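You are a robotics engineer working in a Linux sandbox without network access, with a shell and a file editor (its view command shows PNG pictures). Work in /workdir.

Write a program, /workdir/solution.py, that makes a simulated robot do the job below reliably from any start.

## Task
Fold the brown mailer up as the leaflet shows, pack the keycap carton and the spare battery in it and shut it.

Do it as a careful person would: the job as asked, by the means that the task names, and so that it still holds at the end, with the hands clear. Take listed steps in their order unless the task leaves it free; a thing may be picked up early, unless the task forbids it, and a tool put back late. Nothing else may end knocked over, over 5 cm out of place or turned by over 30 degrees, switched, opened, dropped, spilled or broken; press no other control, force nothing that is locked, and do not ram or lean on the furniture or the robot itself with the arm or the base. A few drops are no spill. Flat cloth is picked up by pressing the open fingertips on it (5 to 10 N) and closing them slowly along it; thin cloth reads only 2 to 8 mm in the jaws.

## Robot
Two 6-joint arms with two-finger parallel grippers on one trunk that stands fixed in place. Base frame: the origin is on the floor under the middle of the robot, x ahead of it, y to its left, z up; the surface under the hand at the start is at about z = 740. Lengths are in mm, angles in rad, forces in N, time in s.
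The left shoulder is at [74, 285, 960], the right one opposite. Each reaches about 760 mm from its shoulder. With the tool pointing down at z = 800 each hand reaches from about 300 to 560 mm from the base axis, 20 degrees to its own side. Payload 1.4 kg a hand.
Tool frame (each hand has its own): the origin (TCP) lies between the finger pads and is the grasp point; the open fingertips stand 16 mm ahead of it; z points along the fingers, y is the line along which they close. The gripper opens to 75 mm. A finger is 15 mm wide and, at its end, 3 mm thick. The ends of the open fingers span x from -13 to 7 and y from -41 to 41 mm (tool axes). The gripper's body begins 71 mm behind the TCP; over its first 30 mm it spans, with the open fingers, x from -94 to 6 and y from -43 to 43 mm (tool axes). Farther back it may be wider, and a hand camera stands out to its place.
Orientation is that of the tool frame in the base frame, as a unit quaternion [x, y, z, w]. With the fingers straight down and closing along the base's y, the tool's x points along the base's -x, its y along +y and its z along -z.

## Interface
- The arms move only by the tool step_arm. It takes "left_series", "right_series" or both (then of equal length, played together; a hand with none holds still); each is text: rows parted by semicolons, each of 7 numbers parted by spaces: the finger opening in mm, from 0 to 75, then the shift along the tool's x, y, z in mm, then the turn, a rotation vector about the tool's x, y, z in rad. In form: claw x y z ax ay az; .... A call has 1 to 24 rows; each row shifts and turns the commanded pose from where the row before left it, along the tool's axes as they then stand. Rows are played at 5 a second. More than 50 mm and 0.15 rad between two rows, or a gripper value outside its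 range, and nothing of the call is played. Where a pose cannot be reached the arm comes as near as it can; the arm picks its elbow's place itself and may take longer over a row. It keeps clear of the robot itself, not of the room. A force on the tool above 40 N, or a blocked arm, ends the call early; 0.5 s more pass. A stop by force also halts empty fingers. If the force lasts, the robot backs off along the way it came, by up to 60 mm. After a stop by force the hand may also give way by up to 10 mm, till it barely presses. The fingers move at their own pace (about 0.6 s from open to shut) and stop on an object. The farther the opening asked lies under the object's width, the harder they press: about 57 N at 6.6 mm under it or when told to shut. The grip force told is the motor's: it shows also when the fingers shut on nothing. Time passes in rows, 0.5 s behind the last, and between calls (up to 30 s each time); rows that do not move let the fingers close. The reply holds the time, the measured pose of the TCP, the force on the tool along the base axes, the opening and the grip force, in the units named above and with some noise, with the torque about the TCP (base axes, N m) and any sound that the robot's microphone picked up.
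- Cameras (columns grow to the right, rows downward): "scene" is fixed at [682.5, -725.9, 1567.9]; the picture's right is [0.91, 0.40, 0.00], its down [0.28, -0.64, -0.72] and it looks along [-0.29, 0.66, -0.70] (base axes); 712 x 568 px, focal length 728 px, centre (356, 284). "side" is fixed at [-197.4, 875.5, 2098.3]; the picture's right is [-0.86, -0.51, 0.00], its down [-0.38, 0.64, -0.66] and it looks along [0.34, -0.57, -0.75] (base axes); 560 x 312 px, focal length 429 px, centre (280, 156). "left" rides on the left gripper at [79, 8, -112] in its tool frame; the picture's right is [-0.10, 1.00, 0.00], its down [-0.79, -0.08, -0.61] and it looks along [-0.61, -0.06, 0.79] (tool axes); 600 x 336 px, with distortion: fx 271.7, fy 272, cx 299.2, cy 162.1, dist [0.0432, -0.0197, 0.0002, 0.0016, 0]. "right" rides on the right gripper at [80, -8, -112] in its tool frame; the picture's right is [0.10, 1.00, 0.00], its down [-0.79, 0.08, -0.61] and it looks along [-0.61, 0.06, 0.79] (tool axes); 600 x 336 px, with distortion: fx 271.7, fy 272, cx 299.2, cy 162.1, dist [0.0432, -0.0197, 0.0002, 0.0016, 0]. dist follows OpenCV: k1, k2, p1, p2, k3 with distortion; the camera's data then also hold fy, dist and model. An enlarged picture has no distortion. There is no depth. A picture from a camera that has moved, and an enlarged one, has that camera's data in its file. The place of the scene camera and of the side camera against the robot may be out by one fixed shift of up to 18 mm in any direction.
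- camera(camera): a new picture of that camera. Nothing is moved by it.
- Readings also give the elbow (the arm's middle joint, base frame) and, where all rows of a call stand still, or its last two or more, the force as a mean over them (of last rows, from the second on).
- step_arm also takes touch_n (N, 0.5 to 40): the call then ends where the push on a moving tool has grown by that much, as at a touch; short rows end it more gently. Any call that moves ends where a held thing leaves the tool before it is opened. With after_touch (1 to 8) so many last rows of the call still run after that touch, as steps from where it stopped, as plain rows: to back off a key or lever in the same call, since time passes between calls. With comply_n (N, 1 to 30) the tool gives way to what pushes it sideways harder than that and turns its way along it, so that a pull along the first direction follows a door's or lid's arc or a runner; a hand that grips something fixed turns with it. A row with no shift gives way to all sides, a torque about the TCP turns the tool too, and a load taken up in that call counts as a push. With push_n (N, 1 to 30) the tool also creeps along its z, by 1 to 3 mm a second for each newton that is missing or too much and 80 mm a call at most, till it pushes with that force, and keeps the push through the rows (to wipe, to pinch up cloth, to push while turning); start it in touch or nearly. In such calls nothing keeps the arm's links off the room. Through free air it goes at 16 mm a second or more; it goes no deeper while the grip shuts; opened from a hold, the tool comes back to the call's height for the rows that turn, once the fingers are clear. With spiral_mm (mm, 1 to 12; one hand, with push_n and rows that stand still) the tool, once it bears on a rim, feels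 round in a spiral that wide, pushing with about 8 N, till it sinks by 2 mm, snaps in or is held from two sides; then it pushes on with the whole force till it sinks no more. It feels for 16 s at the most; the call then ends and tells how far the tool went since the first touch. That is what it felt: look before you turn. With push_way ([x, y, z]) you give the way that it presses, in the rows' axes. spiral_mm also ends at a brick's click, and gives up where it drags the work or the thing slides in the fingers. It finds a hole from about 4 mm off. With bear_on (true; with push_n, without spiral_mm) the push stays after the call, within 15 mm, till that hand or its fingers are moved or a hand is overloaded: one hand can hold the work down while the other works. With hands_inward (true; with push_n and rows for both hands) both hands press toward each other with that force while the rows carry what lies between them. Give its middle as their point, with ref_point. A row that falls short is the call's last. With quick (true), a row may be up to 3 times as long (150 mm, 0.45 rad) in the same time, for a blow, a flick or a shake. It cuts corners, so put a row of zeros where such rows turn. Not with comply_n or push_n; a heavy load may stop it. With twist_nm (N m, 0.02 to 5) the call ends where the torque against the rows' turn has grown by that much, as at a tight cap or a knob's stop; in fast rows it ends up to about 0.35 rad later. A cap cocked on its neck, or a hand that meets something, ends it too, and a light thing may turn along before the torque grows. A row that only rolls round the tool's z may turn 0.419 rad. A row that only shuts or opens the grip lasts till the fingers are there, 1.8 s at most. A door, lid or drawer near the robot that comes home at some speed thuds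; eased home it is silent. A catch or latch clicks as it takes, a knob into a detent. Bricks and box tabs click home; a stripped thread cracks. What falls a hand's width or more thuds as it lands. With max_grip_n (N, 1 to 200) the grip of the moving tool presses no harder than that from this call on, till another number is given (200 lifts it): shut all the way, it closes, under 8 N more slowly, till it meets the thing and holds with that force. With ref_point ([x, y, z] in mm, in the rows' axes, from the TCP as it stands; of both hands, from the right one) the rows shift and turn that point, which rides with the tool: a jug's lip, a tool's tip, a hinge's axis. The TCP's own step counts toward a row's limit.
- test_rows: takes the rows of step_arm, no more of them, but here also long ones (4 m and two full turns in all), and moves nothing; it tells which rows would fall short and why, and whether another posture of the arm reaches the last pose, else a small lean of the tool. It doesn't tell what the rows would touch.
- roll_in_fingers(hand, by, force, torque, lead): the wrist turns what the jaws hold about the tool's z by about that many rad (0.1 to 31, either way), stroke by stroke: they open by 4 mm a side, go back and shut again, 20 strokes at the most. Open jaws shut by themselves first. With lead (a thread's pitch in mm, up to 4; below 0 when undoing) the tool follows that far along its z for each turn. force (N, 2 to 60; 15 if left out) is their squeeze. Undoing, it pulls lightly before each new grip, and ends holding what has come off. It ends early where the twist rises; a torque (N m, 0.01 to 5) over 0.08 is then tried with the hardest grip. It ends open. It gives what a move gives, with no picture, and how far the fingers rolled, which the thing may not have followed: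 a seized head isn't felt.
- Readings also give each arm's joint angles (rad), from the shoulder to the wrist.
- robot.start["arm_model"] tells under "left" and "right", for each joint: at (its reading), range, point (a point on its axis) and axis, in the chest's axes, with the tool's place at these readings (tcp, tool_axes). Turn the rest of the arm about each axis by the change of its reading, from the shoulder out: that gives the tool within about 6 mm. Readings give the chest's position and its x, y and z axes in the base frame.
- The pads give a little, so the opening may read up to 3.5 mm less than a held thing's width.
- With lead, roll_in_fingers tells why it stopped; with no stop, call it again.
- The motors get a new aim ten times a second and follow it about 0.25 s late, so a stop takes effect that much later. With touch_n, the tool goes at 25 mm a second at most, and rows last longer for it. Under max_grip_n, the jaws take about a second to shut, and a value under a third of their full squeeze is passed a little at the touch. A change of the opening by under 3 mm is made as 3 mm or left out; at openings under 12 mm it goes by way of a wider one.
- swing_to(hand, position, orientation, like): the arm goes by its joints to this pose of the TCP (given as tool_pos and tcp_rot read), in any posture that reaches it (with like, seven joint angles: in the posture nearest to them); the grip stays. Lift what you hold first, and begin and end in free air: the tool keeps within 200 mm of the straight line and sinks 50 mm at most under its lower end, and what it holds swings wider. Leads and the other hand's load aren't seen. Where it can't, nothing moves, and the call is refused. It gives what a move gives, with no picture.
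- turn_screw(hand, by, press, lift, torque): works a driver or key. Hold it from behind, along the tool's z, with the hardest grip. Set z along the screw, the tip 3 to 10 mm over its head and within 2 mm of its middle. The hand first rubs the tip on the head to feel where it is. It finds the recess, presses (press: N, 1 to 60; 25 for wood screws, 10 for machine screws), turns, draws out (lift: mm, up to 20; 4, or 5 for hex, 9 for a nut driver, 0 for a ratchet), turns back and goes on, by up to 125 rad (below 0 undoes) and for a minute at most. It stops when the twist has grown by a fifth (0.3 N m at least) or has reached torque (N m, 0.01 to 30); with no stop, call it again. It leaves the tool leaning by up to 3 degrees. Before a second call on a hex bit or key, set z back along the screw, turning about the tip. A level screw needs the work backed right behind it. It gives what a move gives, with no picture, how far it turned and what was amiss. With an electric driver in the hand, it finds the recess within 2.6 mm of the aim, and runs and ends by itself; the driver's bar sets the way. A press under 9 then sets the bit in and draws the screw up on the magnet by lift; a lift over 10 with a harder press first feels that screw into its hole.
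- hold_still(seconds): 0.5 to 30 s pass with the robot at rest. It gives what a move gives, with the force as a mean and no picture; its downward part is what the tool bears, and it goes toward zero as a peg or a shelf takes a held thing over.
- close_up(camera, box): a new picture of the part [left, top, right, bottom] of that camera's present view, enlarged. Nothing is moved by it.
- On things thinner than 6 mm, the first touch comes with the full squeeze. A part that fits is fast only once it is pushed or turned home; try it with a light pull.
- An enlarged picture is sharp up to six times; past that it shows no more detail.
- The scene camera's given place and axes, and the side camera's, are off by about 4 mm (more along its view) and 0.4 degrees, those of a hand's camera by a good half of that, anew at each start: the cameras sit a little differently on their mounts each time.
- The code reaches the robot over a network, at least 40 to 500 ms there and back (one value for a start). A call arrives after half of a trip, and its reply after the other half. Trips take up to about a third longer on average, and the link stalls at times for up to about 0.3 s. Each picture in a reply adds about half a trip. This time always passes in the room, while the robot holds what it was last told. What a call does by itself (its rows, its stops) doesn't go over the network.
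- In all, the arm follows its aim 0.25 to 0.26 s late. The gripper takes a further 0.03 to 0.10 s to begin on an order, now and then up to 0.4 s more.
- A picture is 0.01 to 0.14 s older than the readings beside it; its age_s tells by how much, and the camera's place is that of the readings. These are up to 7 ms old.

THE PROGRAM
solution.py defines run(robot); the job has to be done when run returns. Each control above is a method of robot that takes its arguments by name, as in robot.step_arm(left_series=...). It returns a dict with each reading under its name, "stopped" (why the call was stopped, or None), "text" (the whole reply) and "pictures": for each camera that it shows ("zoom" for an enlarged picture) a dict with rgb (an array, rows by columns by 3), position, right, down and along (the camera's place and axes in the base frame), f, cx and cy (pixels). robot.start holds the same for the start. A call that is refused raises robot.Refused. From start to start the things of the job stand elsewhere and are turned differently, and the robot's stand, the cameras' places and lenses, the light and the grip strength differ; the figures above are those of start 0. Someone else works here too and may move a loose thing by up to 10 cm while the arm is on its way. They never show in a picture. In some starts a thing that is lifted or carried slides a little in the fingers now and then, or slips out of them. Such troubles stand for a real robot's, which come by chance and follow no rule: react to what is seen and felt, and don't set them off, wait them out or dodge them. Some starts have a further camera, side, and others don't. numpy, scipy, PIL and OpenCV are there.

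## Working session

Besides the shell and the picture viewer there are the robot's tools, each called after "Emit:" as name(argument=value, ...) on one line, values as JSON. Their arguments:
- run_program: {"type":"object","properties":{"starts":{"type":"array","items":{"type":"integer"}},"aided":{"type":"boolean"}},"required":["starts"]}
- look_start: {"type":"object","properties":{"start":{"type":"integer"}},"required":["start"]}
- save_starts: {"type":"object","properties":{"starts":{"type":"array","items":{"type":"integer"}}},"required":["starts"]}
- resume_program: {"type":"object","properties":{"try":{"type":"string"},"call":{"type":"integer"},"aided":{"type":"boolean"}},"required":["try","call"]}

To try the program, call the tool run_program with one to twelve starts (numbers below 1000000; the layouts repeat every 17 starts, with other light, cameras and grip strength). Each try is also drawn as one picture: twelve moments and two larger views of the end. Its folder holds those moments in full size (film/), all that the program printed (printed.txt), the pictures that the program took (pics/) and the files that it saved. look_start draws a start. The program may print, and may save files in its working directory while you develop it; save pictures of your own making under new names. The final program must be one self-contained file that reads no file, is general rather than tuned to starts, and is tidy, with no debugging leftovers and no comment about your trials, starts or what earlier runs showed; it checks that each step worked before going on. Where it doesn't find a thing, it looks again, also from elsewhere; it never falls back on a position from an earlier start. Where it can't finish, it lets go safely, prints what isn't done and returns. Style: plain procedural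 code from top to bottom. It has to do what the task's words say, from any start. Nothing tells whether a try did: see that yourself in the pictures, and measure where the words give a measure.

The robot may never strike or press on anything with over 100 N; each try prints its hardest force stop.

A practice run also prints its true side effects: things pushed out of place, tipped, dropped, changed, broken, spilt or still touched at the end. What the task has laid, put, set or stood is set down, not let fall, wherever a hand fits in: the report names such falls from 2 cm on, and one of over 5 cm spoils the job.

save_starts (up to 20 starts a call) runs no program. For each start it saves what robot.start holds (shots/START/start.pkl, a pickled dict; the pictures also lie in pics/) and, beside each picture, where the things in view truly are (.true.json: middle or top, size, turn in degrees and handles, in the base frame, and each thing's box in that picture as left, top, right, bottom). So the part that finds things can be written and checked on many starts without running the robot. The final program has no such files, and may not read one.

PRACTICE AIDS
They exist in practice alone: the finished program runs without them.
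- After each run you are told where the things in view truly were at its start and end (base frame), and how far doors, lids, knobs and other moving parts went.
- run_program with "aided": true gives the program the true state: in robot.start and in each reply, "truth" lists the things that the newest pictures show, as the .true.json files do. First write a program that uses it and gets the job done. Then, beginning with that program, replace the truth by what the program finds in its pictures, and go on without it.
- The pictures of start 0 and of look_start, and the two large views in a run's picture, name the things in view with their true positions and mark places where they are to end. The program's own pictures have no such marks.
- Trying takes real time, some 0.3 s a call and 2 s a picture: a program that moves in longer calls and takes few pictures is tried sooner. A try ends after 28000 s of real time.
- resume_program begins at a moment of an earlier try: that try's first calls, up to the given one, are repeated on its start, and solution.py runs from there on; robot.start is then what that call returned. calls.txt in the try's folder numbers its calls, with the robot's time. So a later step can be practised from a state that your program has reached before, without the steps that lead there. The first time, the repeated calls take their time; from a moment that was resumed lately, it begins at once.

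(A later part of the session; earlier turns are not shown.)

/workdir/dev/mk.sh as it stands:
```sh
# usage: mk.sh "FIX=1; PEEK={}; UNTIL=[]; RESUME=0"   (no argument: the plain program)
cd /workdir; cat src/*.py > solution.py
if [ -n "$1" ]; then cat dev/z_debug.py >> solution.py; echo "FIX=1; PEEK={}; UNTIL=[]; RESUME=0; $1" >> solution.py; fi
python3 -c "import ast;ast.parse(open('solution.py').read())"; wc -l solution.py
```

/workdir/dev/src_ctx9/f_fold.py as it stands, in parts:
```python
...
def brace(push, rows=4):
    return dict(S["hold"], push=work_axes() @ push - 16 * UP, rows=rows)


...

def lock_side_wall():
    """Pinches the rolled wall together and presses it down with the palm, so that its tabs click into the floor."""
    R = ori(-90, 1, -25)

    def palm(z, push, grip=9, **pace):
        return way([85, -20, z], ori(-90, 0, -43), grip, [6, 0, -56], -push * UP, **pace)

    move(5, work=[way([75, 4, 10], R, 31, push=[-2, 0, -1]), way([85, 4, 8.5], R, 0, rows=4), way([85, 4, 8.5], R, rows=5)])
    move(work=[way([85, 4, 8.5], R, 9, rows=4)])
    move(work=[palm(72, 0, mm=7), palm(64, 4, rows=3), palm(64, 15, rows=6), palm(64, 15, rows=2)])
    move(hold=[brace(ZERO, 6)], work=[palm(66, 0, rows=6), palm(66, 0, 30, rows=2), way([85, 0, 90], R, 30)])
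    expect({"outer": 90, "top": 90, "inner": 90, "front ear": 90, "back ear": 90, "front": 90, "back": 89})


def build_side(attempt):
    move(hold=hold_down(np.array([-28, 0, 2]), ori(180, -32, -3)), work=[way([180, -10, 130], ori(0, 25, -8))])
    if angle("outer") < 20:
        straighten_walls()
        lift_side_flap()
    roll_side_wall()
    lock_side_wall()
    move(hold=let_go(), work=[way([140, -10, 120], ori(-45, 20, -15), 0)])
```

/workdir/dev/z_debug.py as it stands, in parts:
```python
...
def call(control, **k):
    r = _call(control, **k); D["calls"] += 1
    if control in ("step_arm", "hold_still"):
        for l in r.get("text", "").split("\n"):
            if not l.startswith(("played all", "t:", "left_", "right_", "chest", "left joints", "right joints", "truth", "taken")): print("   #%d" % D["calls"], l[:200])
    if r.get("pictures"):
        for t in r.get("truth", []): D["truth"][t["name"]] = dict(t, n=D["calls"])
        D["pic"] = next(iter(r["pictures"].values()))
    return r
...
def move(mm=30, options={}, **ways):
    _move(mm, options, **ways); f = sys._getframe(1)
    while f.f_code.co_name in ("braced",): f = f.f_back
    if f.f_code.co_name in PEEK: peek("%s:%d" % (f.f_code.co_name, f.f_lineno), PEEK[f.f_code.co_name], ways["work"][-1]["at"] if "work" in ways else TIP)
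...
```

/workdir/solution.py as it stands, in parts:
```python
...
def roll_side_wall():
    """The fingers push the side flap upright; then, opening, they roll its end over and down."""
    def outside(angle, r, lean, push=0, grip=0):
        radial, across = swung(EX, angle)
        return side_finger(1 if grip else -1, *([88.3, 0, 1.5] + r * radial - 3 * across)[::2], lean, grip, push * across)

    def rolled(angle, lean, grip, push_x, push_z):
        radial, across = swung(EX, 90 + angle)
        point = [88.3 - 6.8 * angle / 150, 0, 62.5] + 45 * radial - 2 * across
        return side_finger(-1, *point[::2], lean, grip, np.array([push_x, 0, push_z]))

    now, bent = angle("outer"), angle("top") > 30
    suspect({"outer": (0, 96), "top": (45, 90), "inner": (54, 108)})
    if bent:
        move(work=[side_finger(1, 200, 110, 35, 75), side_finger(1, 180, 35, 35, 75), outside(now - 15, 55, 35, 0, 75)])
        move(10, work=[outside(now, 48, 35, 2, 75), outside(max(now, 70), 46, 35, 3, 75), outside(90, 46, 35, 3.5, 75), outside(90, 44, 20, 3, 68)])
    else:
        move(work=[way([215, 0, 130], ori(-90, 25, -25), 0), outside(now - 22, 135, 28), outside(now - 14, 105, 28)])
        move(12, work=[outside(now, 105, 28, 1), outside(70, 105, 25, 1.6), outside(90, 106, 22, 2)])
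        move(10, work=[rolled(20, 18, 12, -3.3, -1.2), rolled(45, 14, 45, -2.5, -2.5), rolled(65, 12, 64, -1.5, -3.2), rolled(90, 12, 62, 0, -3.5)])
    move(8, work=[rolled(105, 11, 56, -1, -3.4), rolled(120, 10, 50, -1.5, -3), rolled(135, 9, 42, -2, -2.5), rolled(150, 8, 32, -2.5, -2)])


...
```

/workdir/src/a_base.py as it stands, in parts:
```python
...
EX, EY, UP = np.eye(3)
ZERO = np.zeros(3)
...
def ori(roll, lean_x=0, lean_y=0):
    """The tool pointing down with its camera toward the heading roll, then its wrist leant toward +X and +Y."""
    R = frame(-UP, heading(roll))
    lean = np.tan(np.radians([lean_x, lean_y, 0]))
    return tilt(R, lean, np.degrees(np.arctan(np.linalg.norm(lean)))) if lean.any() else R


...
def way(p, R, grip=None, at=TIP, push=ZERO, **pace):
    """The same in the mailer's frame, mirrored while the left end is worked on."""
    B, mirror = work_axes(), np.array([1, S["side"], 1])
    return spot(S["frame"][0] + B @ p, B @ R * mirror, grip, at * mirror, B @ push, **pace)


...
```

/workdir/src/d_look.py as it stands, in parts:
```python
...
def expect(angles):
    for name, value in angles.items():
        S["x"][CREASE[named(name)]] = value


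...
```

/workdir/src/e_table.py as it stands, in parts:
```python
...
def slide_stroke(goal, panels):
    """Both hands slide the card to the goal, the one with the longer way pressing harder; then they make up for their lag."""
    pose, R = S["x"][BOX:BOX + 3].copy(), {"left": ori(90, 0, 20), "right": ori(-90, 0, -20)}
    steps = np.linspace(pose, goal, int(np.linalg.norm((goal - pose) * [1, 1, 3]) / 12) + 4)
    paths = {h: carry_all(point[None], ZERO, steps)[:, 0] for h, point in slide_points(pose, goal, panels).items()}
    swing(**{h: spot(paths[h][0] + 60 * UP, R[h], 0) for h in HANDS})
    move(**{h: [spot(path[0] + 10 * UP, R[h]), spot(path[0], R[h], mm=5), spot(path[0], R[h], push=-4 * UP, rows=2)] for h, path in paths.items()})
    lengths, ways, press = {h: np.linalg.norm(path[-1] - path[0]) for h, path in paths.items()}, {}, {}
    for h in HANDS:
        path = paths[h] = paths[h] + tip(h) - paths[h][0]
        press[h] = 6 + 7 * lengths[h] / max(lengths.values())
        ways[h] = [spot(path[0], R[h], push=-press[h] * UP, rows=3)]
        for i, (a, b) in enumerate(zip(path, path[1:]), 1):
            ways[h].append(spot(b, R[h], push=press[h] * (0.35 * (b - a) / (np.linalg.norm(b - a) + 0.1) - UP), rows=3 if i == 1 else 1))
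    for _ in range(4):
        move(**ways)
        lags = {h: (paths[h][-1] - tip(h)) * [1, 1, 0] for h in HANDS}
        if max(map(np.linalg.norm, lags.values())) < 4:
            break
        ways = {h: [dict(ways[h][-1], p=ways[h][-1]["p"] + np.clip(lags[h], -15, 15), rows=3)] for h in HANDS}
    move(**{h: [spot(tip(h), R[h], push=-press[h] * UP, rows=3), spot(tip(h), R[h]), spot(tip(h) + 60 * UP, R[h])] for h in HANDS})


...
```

```bash
cd /workdir; cut -c1-170 runs/072_start5/log.txt | head -38; grep -E "look" runs/073_start5/log.txt | cut -c1-150 | tail -18; grep peek runs/073_start5/log.txt | cut -c1-150 | sed -n '6,22p'
```

```text
resumed achieve lock the side wall R 249 miss 3.6
== achieve lock the side wall R #249 t502
 look0 #262 t541 lift_side_flap:1112 sh0.64 0.1s box [379  -7 268] moved [1 0 0] err [ 0.6 -0.8  0.2] Rinner=11 Rtop=12 Router=45 Lbe=94 Rfe=101 Rbe=97 back=85 front=87 L
  peek1 #266 roll_side_wall:1143 box [-1  0] -0 Rinner=1 Rtop=1 Router=37 lid=-19 | H -27 3 7 (3 1 -19) W 187 2 39 (-1.3 1.4 -2.4) g0
  peek2 #268 roll_side_wall:1144 box [-1  0] -0 Rinner=3 Rtop=4 Router=90 | H -27 3 7 (3 1 -19) W 86 6 111 (-1.8 1.1 -2.3) g0
  peek3 #270 roll_side_wall:1145 box [-1  0] -0 Rinner=13 Rtop=89 Router=87 | H -27 3 7 (3 1 -19) W 43 1 62 (-0.1 1.3 -4.4) g64
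  peek4 #272 roll_side_wall:1146 box [-1  0] -0 Rinner=52 Rtop=96 Router=91 Rfe=94 Rbe=94 | H -27 3 7 (3 1 -19) W 56 6 30 (-3.9 2.7 -6.7) g32
  peek5 #274 lock_side_wall:1154 box [-1  0] +1 Rinner=62 Rtop=98 Rfe=90 Rbe=90 | H -27 3 7 (3 1 -19) W 77 -33 72 (-0.1 1.0 3.2) g29
  peek6 #276 lock_side_wall:1155 box [-1  0] +1 Rinner=68 Rtop=93 | H -27 3 7 (3 1 -19) W 75 -31 71 (-0.9 4.4 -6.7) g27
  peek7 #278 lock_side_wall:1156 box [-1  0] +1 Rinner=75 Rtop=89 Router=89 | H -27 4 7 (3 1 -19) W 75 -29 72 (0.9 5.8 -14.7) g24
  peek8 #280 lock_side_wall:1157 box [-1  1] +1 Rinner=86 Rtop=81 | H -27 4 7 (3 1 -19) W 76 -28 74 (1.4 4.5 -13.3) g20
  peek9 #282 lock_side_wall:1158 box [-1  1] +1 Rinner=49 Rtop=56 Router=51 Rbe=88 | H -28 2 6 (1 1 -19) W 87 3 90 (0.3 0.1 1.0) g33
 look10 #287 t580 achieve:1494 sh0.67 1.3s box [380  -8 269] moved [ 1 -1  0] err [ 0.8 -1.5 -0.5] Rinner=49(+47)! Rtop=56(+8) Router=51 lid=-20(-2)
  peek11 #290 roll_side_wall:1140 box [-2 -1] +0 Rinner=51 Rtop=61 Router=60 | H -25 0 6 (1 1 -18) W 136 6 30 (-2.0 1.4 -2.9) g75
  peek12 #292 roll_side_wall:1141 box [-2 -1] +0 Rinner=49 Rtop=56 Router=90 Rfe=94 Rbe=92 | H -25 0 6 (1 1 -18) W 88 9 49 (-4.3 1.6 -3.8) g68
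  peek13 #294 roll_side_wall:1146 box [-2 -1] +0 Rinner=71 Rtop=82 | H -25 0 6 (1 1 -18) W 57 5 27 (-3.2 1.9 -4.5) g31
  peek14 #296 lock_side_wall:1154 box [-2 -1] +0 Rinner=74 Rtop=87 Router=89 Rfe=89 Rbe=89 | H -26 1 6 (1 1 -18) W 76 -31 71 (-0.4 0.6 3.0) g28
  peek15 #298 lock_side_wall:1155 box [-2 -1] +0 Rinner=71 Rtop=90 | H -26 1 6 (1 1 -18) W 74 -29 71 (-0.8 3.6 -6.0) g28
  peek16 #300 lock_side_wall:1156 box [-2 -1] +0 Rinner=75 | H -26 1 6 (1 1 -18) W 74 -27 72 (0.7 5.7 -14.9) g24
  peek17 #302 lock_side_wall:1157 box [-2 -1] +0 Rinner=87 Rtop=81 | H -26 1 6 (1 1 -18) W 75 -27 74 (1.3 4.3 -13.4) g20
  peek18 #304 lock_side_wall:1158 box [-2 -1] +0 Rinner=51 Rtop=56 Router=52 | H -26 1 6 (1 1 -18) W 86 2 89 (0.2 0.2 1.1) g33
 look19 #309 t621 achieve:1494 sh0.66 1.2s box [381  -7 269] moved [1 1 0] err [ 1.6 -0.4 -0. ] Rinner=51(+41)! Rtop=56(+13)! Router=52 lid=-20(-2) Lfe=101(+3)
  peek20 #312 roll_side_wall:1140 box [ 0 -2] +0 Rtop=59 Router=58 | H -27 0 6 (1 1 -18) W 135 4 32 (-2.5 1.8 -3.9) g75
  peek21 #314 roll_side_wall:1141 box [ 0 -2] +0 Rtop=56 Router=90 Rfe=94 Rbe=92 | H -27 1 6 (1 1 -18) W 89 8 49 (-4.4 1.6 -3.3) g68
  peek22 #316 roll_side_wall:1146 box [ 0 -2] +0 Rinner=70 Rtop=81 | H -27 0 6 (1 1 -18) W 57 3 26 (-3.3 2.2 -4.6) g32
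  peek23 #318 lock_side_wall:1154 box [ 0 -1] +1 Rinner=74 Rtop=87 Router=89 Rfe=89 Rbe=89 | H -27 1 6 (1 1 -18) W 77 -33 71 (-0.6 1.7 2.0) g29
  peek24 #320 lock_side_wall:1155 box [ 0 -1] +1 Rinner=70 Rtop=91 | H -27 1 6 (1 0 -18) W 74 -31 71 (-1.4 5.6 -8.2) g28
  peek25 #322 lock_side_wall:1156 box [ 0 -1] +1 Rinner=74 | H -27 2 7 (1 1 -18) W 74 -29 72 (0.4 6.9 -16.2) g24
  peek26 #324 lock_side_wall:1157 box [ 0 -1] +1 Rinner=94 Rtop=76 | H -27 2 7 (1 0 -18) W 77 -28 73 (1.2 4.6 -13.9) g17
  peek27 #326 lock_side_wall:1158 box [ 0 -1] +1 Rinner=55 Rtop=56 Router=52 Rbe=88 | H -27 2 7 (1 1 -18) W 85 1 90 (-0.0 0.8 -0.1) g32
 look28 #331 t660 achieve:1494 sh0.68 1.2s box [381  -7 270] moved [1 0 1] err [ 1.4 -0.3 -0.3] Rinner=55(+36)! Rtop=56(+10)! Router=52 lid=-20(-2) Lfe=101(+3)
  peek29 #334 roll_side_wall:1140 box [ 0 -1] +0 Rtop=58 Router=56 | H -25 -0 6 (0 0 -17) W 135 3 31 (-1.3 0.9 -2.3) g75
  peek30 #336 roll_side_wall:1141 box [ 0 -1] +0 Rtop=56 Router=91 Rfe=95 Rbe=92 | H -25 -0 6 (0 0 -17) W 89 8 49 (-3.7 0.7 -2.0) g68
  peek31 #338 roll_side_wall:1146 box [ 0 -1] +0 Rinner=75 Rtop=79 Rfe=93 | H -25 -0 6 (0 0 -17) W 58 2 24 (-3.0 1.7 -3.3) g30
  peek32 #340 lock_side_wall:1154 box [0 0] +0 Rtop=87 Rfe=89 Rbe=89 | H -26 1 6 (0 0 -17) W 77 -32 71 (-0.9 1.9 2.1) g28
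  peek33 #342 lock_side_wall:1155 box [0 0] +0 Rinner=71 Rtop=91 Router=89 | H -26 1 6 (0 0 -17) W 74 -30 71 (-1.3 5.2 -7.7) g28
  peek34 #344 lock_side_wall:1156 box [0 0] +1 Rinner=75 | H -26 1 6 (0 0 -17) W 74 -28 72 (0.3 7.1 -16.5) g24
  peek35 #346 lock_side_wall:1157 box [0 0] +1 Rinner=92 Rtop=78 | H -26 1 6 (0 0 -17) W 77 -28 72 (0.8 5.5 -14.9) g18
 look4 #54 t94 slide_mailer:910 sh0.68 0.5s box [442 -26 118] moved [4 8 0] err [ 0.   0.9 -0. ]
 look11 #71 t118 slide_mailer:910 sh0.75 0.6s box [410  -7 150] moved [-3  4 -5] err [-0.2  0.7  0.2]
 look18 #88 t142 slide_mailer:910 sh0.74 0.6s box [398   7 178] moved [ 16  13 -11] err [ 0.6  0.4 -0.5]
 look25 #105 t166 slide_mailer:910 sh0.74 0.5s box [387  10 195] moved [ 22  20 -11] err [-0.8  0.9  0.1]
 look32 #122 t191 slide_mailer:910 sh0.74 0.5s box [355 -10 224] moved [ 8 15 -6] err [0.2 0.4 0.1]
 look39 #139 t214 slide_mailer:910 sh0.74 0.5s box [337 -32 244] moved [-3  5 -1] err [-0.7 -0.3 -0.2]
 look45 #154 t235 slide_mailer:910 sh0.73 0.5s box [344 -53 259] moved [ 9  2 -6] err [-0.6 -0.1 -0.5]
 look51 #169 t255 slide_mailer:910 sh0.76 0.4s box [339 -56 263] moved [ 1  4 -2] err [ 0.4  0.6 -0.3]
  peek6 #59 slide_stroke:892 box [29 26] +26 | H 162 64 6 (-2 6 -15) W -142 138 5 (-2.8 -7.5 -16.1) g0
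  peek7 #61 slide_stroke:892 box [30 25] +29 | H 160 72 5 (-3 6 -16) W -149 124 5 (-2.7 -7.5 -15.8) g0
  peek8 #63 slide_stroke:892 box [31 23] +30 | H 160 73 5 (-3 6 -16) W -150 119 5 (-3.3 -7.9 -16.1) g0
  peek9 #65 slide_stroke:892 box [32 19] +32 | H 160 74 5 (-3 5 -17) W -153 109 5 (-3.8 -8.1 -15.8) g0
  peek10 #67 slide_stroke:897 box [32 19] +32 | H 158 72 64 (-0 -0 -1) W -151 110 64 (-0.6 -0.1 -0.5) g0
  peek12 #74 slide_stroke:883 box [0 0] -0 | H 36 -96 4 (-0 0 -5) W -42 254 6 (-0.9 -0.7 -7.7) g0
  peek13 #76 slide_stroke:892 box [19 -1] +21 | H 110 -45 6 (1 4 -13) W -116 214 5 (-6.7 -5.8 -17.2) g0
  peek14 #78 slide_stroke:892 box [19 -2] +24 | H 116 -40 6 (2 4 -13) W -128 204 5 (-6.7 -5.7 -16.4) g0
  peek15 #80 slide_stroke:892 box [19 -3] +25 | H 116 -39 5 (1 4 -13) W -135 201 5 (-7.2 -5.9 -16.9) g0
  peek16 #82 slide_stroke:892 box [18 -5] +27 | H 116 -37 5 (1 3 -13) W -146 192 5 (-7.4 -5.6 -16.3) g0
  peek17 #84 slide_stroke:897 box [18 -5] +28 | H 114 -37 64 (-0 -0 -1) W -143 192 63 (-0.5 0.3 0.3) g0
  peek19 #91 slide_stroke:883 box [1 0] +1 | H -30 -96 4 (-1 1 -6) W 23 254 6 (-1.1 -0.2 -7.4) g0
  peek20 #93 slide_stroke:892 box [16  2] +11 | H 49 -82 6 (4 3 -14) W -13 253 5 (-8.6 -1.7 -16.9) g0
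  peek21 #95 slide_stroke:892 box [15  1] +14 | H 54 -81 6 (4 3 -14) W -26 251 5 (-8.7 -1.5 -16.5) g0
  peek22 #97 slide_stroke:892 box [13  0] +16 | H 56 -81 5 (3 3 -15) W -38 250 5 (-9.1 -1.3 -16.9) g0
  peek23 #99 slide_stroke:892 box [10 -1] +18 | H 56 -81 5 (3 3 -15) W -50 248 5 (-9.3 -0.9 -16.4) g0
  peek24 #101 slide_stroke:897 box [10 -1] +18 | H 55 -81 66 (-1 0 -2) W -48 246 65 (-0.7 0.3 -1.1) g0
```

```bash
cd /workdir; python3 - <<'E'
def sub(f, a, b, n=1):
    s=open(f).read(); assert s.count(a)>=1, (f,a); open(f,'w').write(s.replace(a,b) if n==0 else s.replace(a,b,n))
F='src/f_fold.py'
s=open(F).read(); i=s.index('def lock_side_wall'); j=s.index('def build_side')
s=s[:i]+'''def lock_side_wall():
    """The fingers pinch the rolled wall together and the palm presses it down, so that its tabs click into the floor."""
    def palm(z, grip, push, lean=0, x=85, **pace):
        return way([x, -22, z], ori(-90, lean, -45), grip, [6, 0, -58], push, **pace)

    move(5, work=[palm(69, 29, [-2, 1.5, -1], x=77), palm(67, 0, ZERO, rows=4), palm(67, 0, ZERO, rows=5)])
    move(options=dict(max_grip_n=8), work=[palm(65, 0, -6 * UP, -2, rows=4), palm(64, 0, -20 * UP, -2, rows=5), palm(64, 0, -20 * UP, -2, rows=4)])
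    move(options=dict(max_grip_n=200), work=[palm(64, 22, -20 * UP, -2, rows=3)])
    move(work=[palm(64, 22, -20 * UP, -8, rows=3), palm(64, 22, -20 * UP, -8, rows=3)])
    move(hold=[brace(ZERO, 6)], work=[palm(66, 22, ZERO, rows=6), palm(70, 32, ZERO, rows=2), way([85, 0, 90], ori(-90, 0, -25))])
    expect({"outer": 90, "top": 90, "inner": 90, "front ear": 90, "back ear": 90, "front": 90, "back": 89})


'''+s[j:]
open(F,'w').write(s)
sub(F,'"inner": (54, 108)','"inner": (45, 108)')
sub('src/e_table.py','0.35 * (b - a)','0.42 * (b - a)')
E
bash dev/mk.sh 'PEEK={k:("work",) for k in ("fold_wing",)}; PEEK.update(fold_tuck=("left",), shut_lid=("left",), lock_side_wall=("scene",)); UNTIL=["front wall"]; RESUME=69'
```

```text
1638 solution.py
```

Emit:
resume_program(try="069_start5", call=249, aided=true)

```text
start 5: the program ran to its end; ended at 793 s after 125 calls; force stops 1, the hardest at 40 N; side effects: none; picture: runs/074_start5/film.png
truly, at the start (base frame, mm): brown mailer middle [495.0, 5.0, 741.0], turned 118.0 degrees; keycap carton middle [457.0, -424.0, 748.0], turned -98.0 degrees; brown mailer inside top [491.0, 3.0, 743.0], turned 118.0 degrees; spare battery middle [529.0, 231.0, 749.0], turned -106.0 degrees; brown mailer tuck flap middle [277.0, -111.0, 741.0], turned to -0.0 degrees (shut 90.0, open 0.0); brown mailer lid middle [347.0, -74.0, 741.0], turned to -0.0 degrees (shut 90.0, open 0.0); brown mailer left lid wing middle [394.0, -162.0, 741.0], turned to 0.0 degrees (shut 90.0, open 0.0); brown mailer right lid wing middle [300.0, 14.0, 741.0], turned to 0.0 degrees (shut 90.0, open 0.0); brown mailer back wall middle [420.0, -35.0, 741.0], turned to -0.0 degrees (shut 90.0, open 0.0); brown mailer left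 back ear middle [473.0, -130.0, 741.0], turned to 0.0 degrees (shut 90.0, open 0.0); brown mailer right back ear middle [370.0, 62.0, 741.0], turned to 0.0 degrees (shut 90.0, open 0.0); brown mailer left outer wall middle [551.0, -100.0, 741.0], turned to -0.0 degrees (shut 90.0, open 0.0); brown mailer right inner wall middle [407.0, 169.0, 741.0], turned to 0.0 degrees (shut 90.0, open 0.0); brown mailer left wall top middle [567.0, -129.0, 741.0], turned to 0.0 degrees (shut 90.0, open 0.0); pass stamp middle [0.0, 690.0, 889.0], turned 0.0 degrees; brown mailer left inner wall middle [583.0, -159.0, 741.0], turned to 0.0 degrees (shut 90.0, open 0.0)
truly, at the end (base frame, mm): brown mailer middle [403.0, -13.0, 741.0], turned -93.0 degrees; keycap carton middle [396.0, -44.0, 751.0], turned 87.0 degrees; brown mailer inside top [407.0, -13.0, 743.0], turned -93.0 degrees; spare battery middle [402.0, 38.0, 752.0], turned 178.0 degrees; brown mailer right wall top middle [399.0, -98.0, 802.0], turned to 92.3 degrees (shut 90.0, open 0.0); brown mailer right inner wall middle [399.0, -94.0, 772.0], turned to 87.0 degrees (shut 90.0, open 0.0); brown mailer right outer wall middle [398.0, -102.0, 772.0], turned to 89.6 degrees (shut 90.0, open 0.0); brown mailer right front ear middle [369.0, -96.0, 771.0], turned to 89.5 degrees (shut 90.0, open 0.0); brown mailer right lid wing middle [470.0, -116.0, 852.0], turned to 1.3 degrees (shut 90.0, open 0.0); brown mailer right back ear middle [429.0, -100.0, 771.0], turned to 89.5 degrees (shut 90.0, open 0.0); brown mailer lid middle [476.0, -17.0, 852.0], turned to -20.3 degrees (shut 90.0, open 0.0); brown mailer left wall top middle [408.0, 72.0, 802.0], turned to 93.9 degrees (shut 90.0, open 0.0); brown mailer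 left lid wing middle [481.0, 82.0, 852.0], turned to 0.2 degrees (shut 90.0, open 0.0); brown mailer front wall middle [350.0, -10.0, 772.0], turned to 90.2 degrees (shut 90.0, open 0.0); brown mailer back wall middle [457.0, -16.0, 772.0], turned to 89.8 degrees (shut 90.0, open 0.0); brown mailer left outer wall middle [408.0, 75.0, 772.0], turned to 89.6 degrees (shut 90.0, open 0.0)
truly, parts that move: brown mailer tuck flap turns from 90 (shut) to 0 (open) degrees: -0 at the start, -1.2 to -0 on the way, -1 at the end; brown mailer lid turns from 90 (shut) to 0 (open) degrees: -0 at the start, -22.2 to -0 on the way, -20.3 at the end; brown mailer left lid wing turns from 90 (shut) to 0 (open) degrees: 0 at the start, 0 to 0.2 on the way, 0.2 at the end; brown mailer right lid wing turns from 90 (shut) to 0 (open) degrees: 0 at the start, 0 to 1.5 on the way, 1.3 at the end; brown mailer back wall turns from 90 (shut) to 0 (open) degrees: -0 at the start, -0 to 89.8 on the way, 89.8 at the end; brown mailer left back ear turns from 90 (shut) to 0 (open) degrees: 0 at the start, 0 to 93.8 on the way, 89.5 at the end; brown mailer right back ear turns from 90 (shut) to 0 (open) degrees: 0 at the start, 0 to 96.9 on the way, 89.5 at the end; brown mailer left outer wall turns from 90 (shut) to 0 (open) degrees: -0 at the start, -0 to 90.5 on the way, 89.6 at the end
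```

```bash
cd /workdir; cut -c1-190 runs/074_start5/log.txt | head -70
```

```text
resumed achieve lock the side wall R 249 miss 3.6
== achieve lock the side wall R #249 t502
 look0 #262 t541 lift_side_flap:1112 sh0.64 0.1s box [379  -7 268] moved [1 0 0] err [ 0.7 -0.8  0.2] Rinner=11 Rtop=12 Router=44 Lbe=94 Rfe=101 Rbe=97 back=84 front=87 Lfe=101
  peek1 #270 lock_side_wall:1154 box [-1  2] +2 Rinner=111 Rtop=69 Router=90 Rfe=90 Rbe=90 | H -27 4 7 (3 0 -18) W 84 -30 69 (-0.5 5.4 -2.8) g9
  peek2 #272 lock_side_wall:1155 box [-1  2] +2 Rinner=106 Rtop=75 | H -27 4 7 (3 0 -18) W 78 -24 70 (0.6 6.2 -19.0) g9
   #273 heard: click, click
   #273 stops so far: 1, the hardest at 40 N
   #273 stopped in row 2 (right hand): the force on the tool passed its limit at 40 N (the readings are from after the stop); the commanded pose is now the measured one
lock the side wall: stopped in row 2 (right hand): the force on the tool passed its limit at 40 N (the readings are from after the stop); the commanded pose is now the measured one
   #274 stops so far: 1, the hardest at 40 N
   #275 stops so far: 1, the hardest at 40 N
   #276 stops so far: 1, the hardest at 40 N
   #277 stops so far: 1, the hardest at 40 N
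   #278 stops so far: 1, the hardest at 40 N
   #279 stops so far: 1, the hardest at 40 N
   #280 stops so far: 1, the hardest at 40 N
   #281 stops so far: 1, the hardest at 40 N
   #282 stops so far: 1, the hardest at 40 N
 look3 #285 t612 achieve:1494 sh0.73 1.3s box [384 -12 269] moved [ 5 -5  1] err [-0.1 -0.9 -0. ] Rinner=87(-21)! Rtop=92(-2) Router=90 lid=-19 Rfe=90(+11)! Rbe=90(+7)
   #286 stops so far: 1, the hardest at 40 N
   #287 stops so far: 1, the hardest at 40 N
   #288 stops so far: 1, the hardest at 40 N
   #289 stops so far: 1, the hardest at 40 N
   #290 stops so far: 1, the hardest at 40 N
  peek4 #291 lock_side_wall:1154 box [-1  1] +1 Rinner=89 back=90 | H -27 -2 6 (1 0 -16) W 84 -25 64 (0.9 -0.8 2.4) g9
   #292 stops so far: 1, the hardest at 40 N
  peek5 #293 lock_side_wall:1155 box [-1  1] +1 | H -27 -2 6 (1 0 -16) W 79 -21 64 (1.7 1.1 -14.1) g9
   #294 stops so far: 1, the hardest at 40 N
  peek6 #295 lock_side_wall:1156 box [-1  1] +1 | H -27 -2 6 (1 0 -16) W 75 -21 65 (1.8 1.9 -14.4) g22
   #296 stops so far: 1, the hardest at 40 N
  peek7 #297 lock_side_wall:1157 box [-1  1] +1 Rinner=86 Rtop=95 | H -27 -2 6 (1 0 -16) W 75 -21 63 (1.7 2.0 -13.4) g22
   #298 stops so far: 1, the hardest at 40 N
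  peek8 #299 lock_side_wall:1158 box [-1  1] +1 | H -27 -2 6 (1 1 -16) W 88 -3 83 (0.1 -0.1 2.7) g32
   #300 stops so far: 1, the hardest at 40 N
   #301 stops so far: 1, the hardest at 40 N
 look9 #304 t651 achieve:1494 sh0.77 0.8s box [385 -12 269] moved [1 0 0] err [ 0.1 -0.1 -0.7] Rinner=86(+4) Rtop=94(-4) Router=90 lid=-20
== achieve lock the side wall L #304 t651
   #305 stops so far: 1, the hardest at 40 N
   #306 stops so far: 1, the hardest at 40 N
   #307 stops so far: 1, the hardest at 40 N
   #308 stops so far: 1, the hardest at 40 N
   #309 stops so far: 1, the hardest at 40 N
   #310 stops so far: 1, the hardest at 40 N
   #311 stops so far: 1, the hardest at 40 N
   #312 stops so far: 1, the hardest at 40 N
 look10 #313 t676 lift_side_flap:1112 sh0.49 0.2s box [387 -13 270] moved [1 0 0] err [ 0.5 -1.3 -0.5] Rinner=86(+4) Rtop=94(-3) Linner=11 Ltop=12 Louter=43
   #314 stops so far: 1, the hardest at 40 N
   #315 stops so far: 1, the hardest at 40 N
   #316 stops so far: 1, the hardest at 40 N
   #317 stops so far: 1, the hardest at 40 N
   #318 stops so far: 1, the hardest at 40 N
   #319 stops so far: 1, the hardest at 40 N
   #320 stops so far: 1, the hardest at 40 N
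  peek11 #321 lock_side_wall:1154 box [-1  5] -2 Lbe=90 Linner=111 Ltop=69 Louter=90 front=90 Lfe=90 | H -29 -2 6 (3 2 -20) W 83 -35 66 (-1.5 8.5 -8.0) g9
   #322 heard: click, click
   #322 stops so far: 1, the hardest at 40 N
  peek12 #323 lock_side_wall:1155 box [0 5] -2 Linner=90 Ltop=90 | H -29 -2 6 (3 2 -20) W 79 -30 62 (0.2 6.4 -20.7) g10
   #324 stops so far: 1, the hardest at 40 N
  peek13 #325 lock_side_wall:1156 box [0 5] -2 Linner=87 Ltop=92 | H -29 -2 6 (3 2 -20) W 75 -30 61 (0.5 6.5 -20.0) g22
   #326 stops so far: 1, the hardest at 40 N
  peek14 #327 lock_side_wall:1157 box [0 5] -2 Ltop=94 | H -29 -2 7 (3 2 -20) W 74 -28 61 (1.2 5.9 -18.4) g23
   #328 stops so far: 1, the hardest at 40 N
  peek15 #329 lock_side_wall:1158 box [0 5] -2 Linner=85 | H -29 -3 6 (2 2 -20) W 86 -2 86 (-0.5 0.1 0.6) g32
   #330 stops so far: 1, the hardest at 40 N
   #331 stops so far: 1, the hardest at 40 N
 look16 #334 t716 achieve:1494 sh0.74 0.7s box [391 -12 267] moved [ 4  0 -3] err [ 0.8 -0.1 -0.1] Rinner=86(+4) Rtop=93(-3) Linner=85(+5) Ltop=94(-4) Louter=90
== handle battery pack #334 t716
   #335 stops so far: 1, the hardest at 40 N
  item17 #336 locate:1224 battery [374. 330.   1.] clar 0.79 err [ 3.9 -1.7  0.8] z 9 tilt 0 
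   #337 stops so far: 1, the hardest at 40 N
```

```bash
cd /workdir; sed -i 's/"truth", "taken"))/"truth", "taken", "stops so far"))/' dev/z_debug.py; grep -v "stops so far" runs/074_start5/log.txt | cut -c1-190 | sed -n '/battery pack/,$p'; ls runs/074_start5/ck*
```

```text
== handle battery pack #334 t716
  item17 #336 locate:1224 battery [374. 330.   1.] clar 0.79 err [ 3.9 -1.7  0.8] z 9 tilt 0 
  item18 #342 pack:1326 battery [397.   33.5 176. ] clar 0.70 err [ 2.9 -2.2 -2.2] z 81 tilt 9 
  item19 #346 pack:1332 battery [387.3  36.6  -1. ] clar 0.43 err [-0.8 -2.1  0.8] z 12 tilt 0 
 look20 #351 t748 handle:1286 sh0.76 0.5s box [390 -12 267] moved [-1  0 -1] err [ 0.1  0.2 -0.7] Rinner=86(+4) Rtop=93(-3) Linner=85(+5) Ltop=94(-4)
== handle carton pack #351 t748
  item21 #353 locate:1224 carton [ 444.7 -423.3   83. ] clar 0.97 err [1.6 0.  0.8] z 8 tilt 0 
  item22 #360 pack:1326 carton [378.7 -44.6  85. ] clar 0.63 err [-2.4  1.8 -1.2] z 81 tilt 3 
  item23 #364 pack:1332 carton [380.2 -40.5  87. ] clar 0.49 err [-1.9  2.9 -0.2] z 11 tilt 0 
 look24 #369 t785 handle:1286 sh0.77 0.5s box [390 -12 267] moved [0 0 0] err [ 0.8 -0.  -0.6] Rinner=87(+3) Linner=85(+5) Ltop=94(-4)
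   #370 right hand out of reach, approached as far as the arm can: row 4 (row 4: the arm would meet the other arm; short by 16.0 mm and 0.07 rad)
moving the carton: out of reach
   #371 right hand out of reach, approached as far as the arm can: row 4 (row 4: the arm would meet the other arm; short by 14.0 mm and 0.017 rad)
Not finished: out of reach
  peek25 #374 end box [ 0 -1] +1 | H -111 -22 143 (0 0 0) W 57 -14 97 (0.0 0.0 0.0) g75
done t791 calls 374 real 335
runs/074_start5/ck_249.pkl
runs/074_start5/ck_304.pkl
runs/074_start5/ck_334.pkl
runs/074_start5/ck_351.pkl
```

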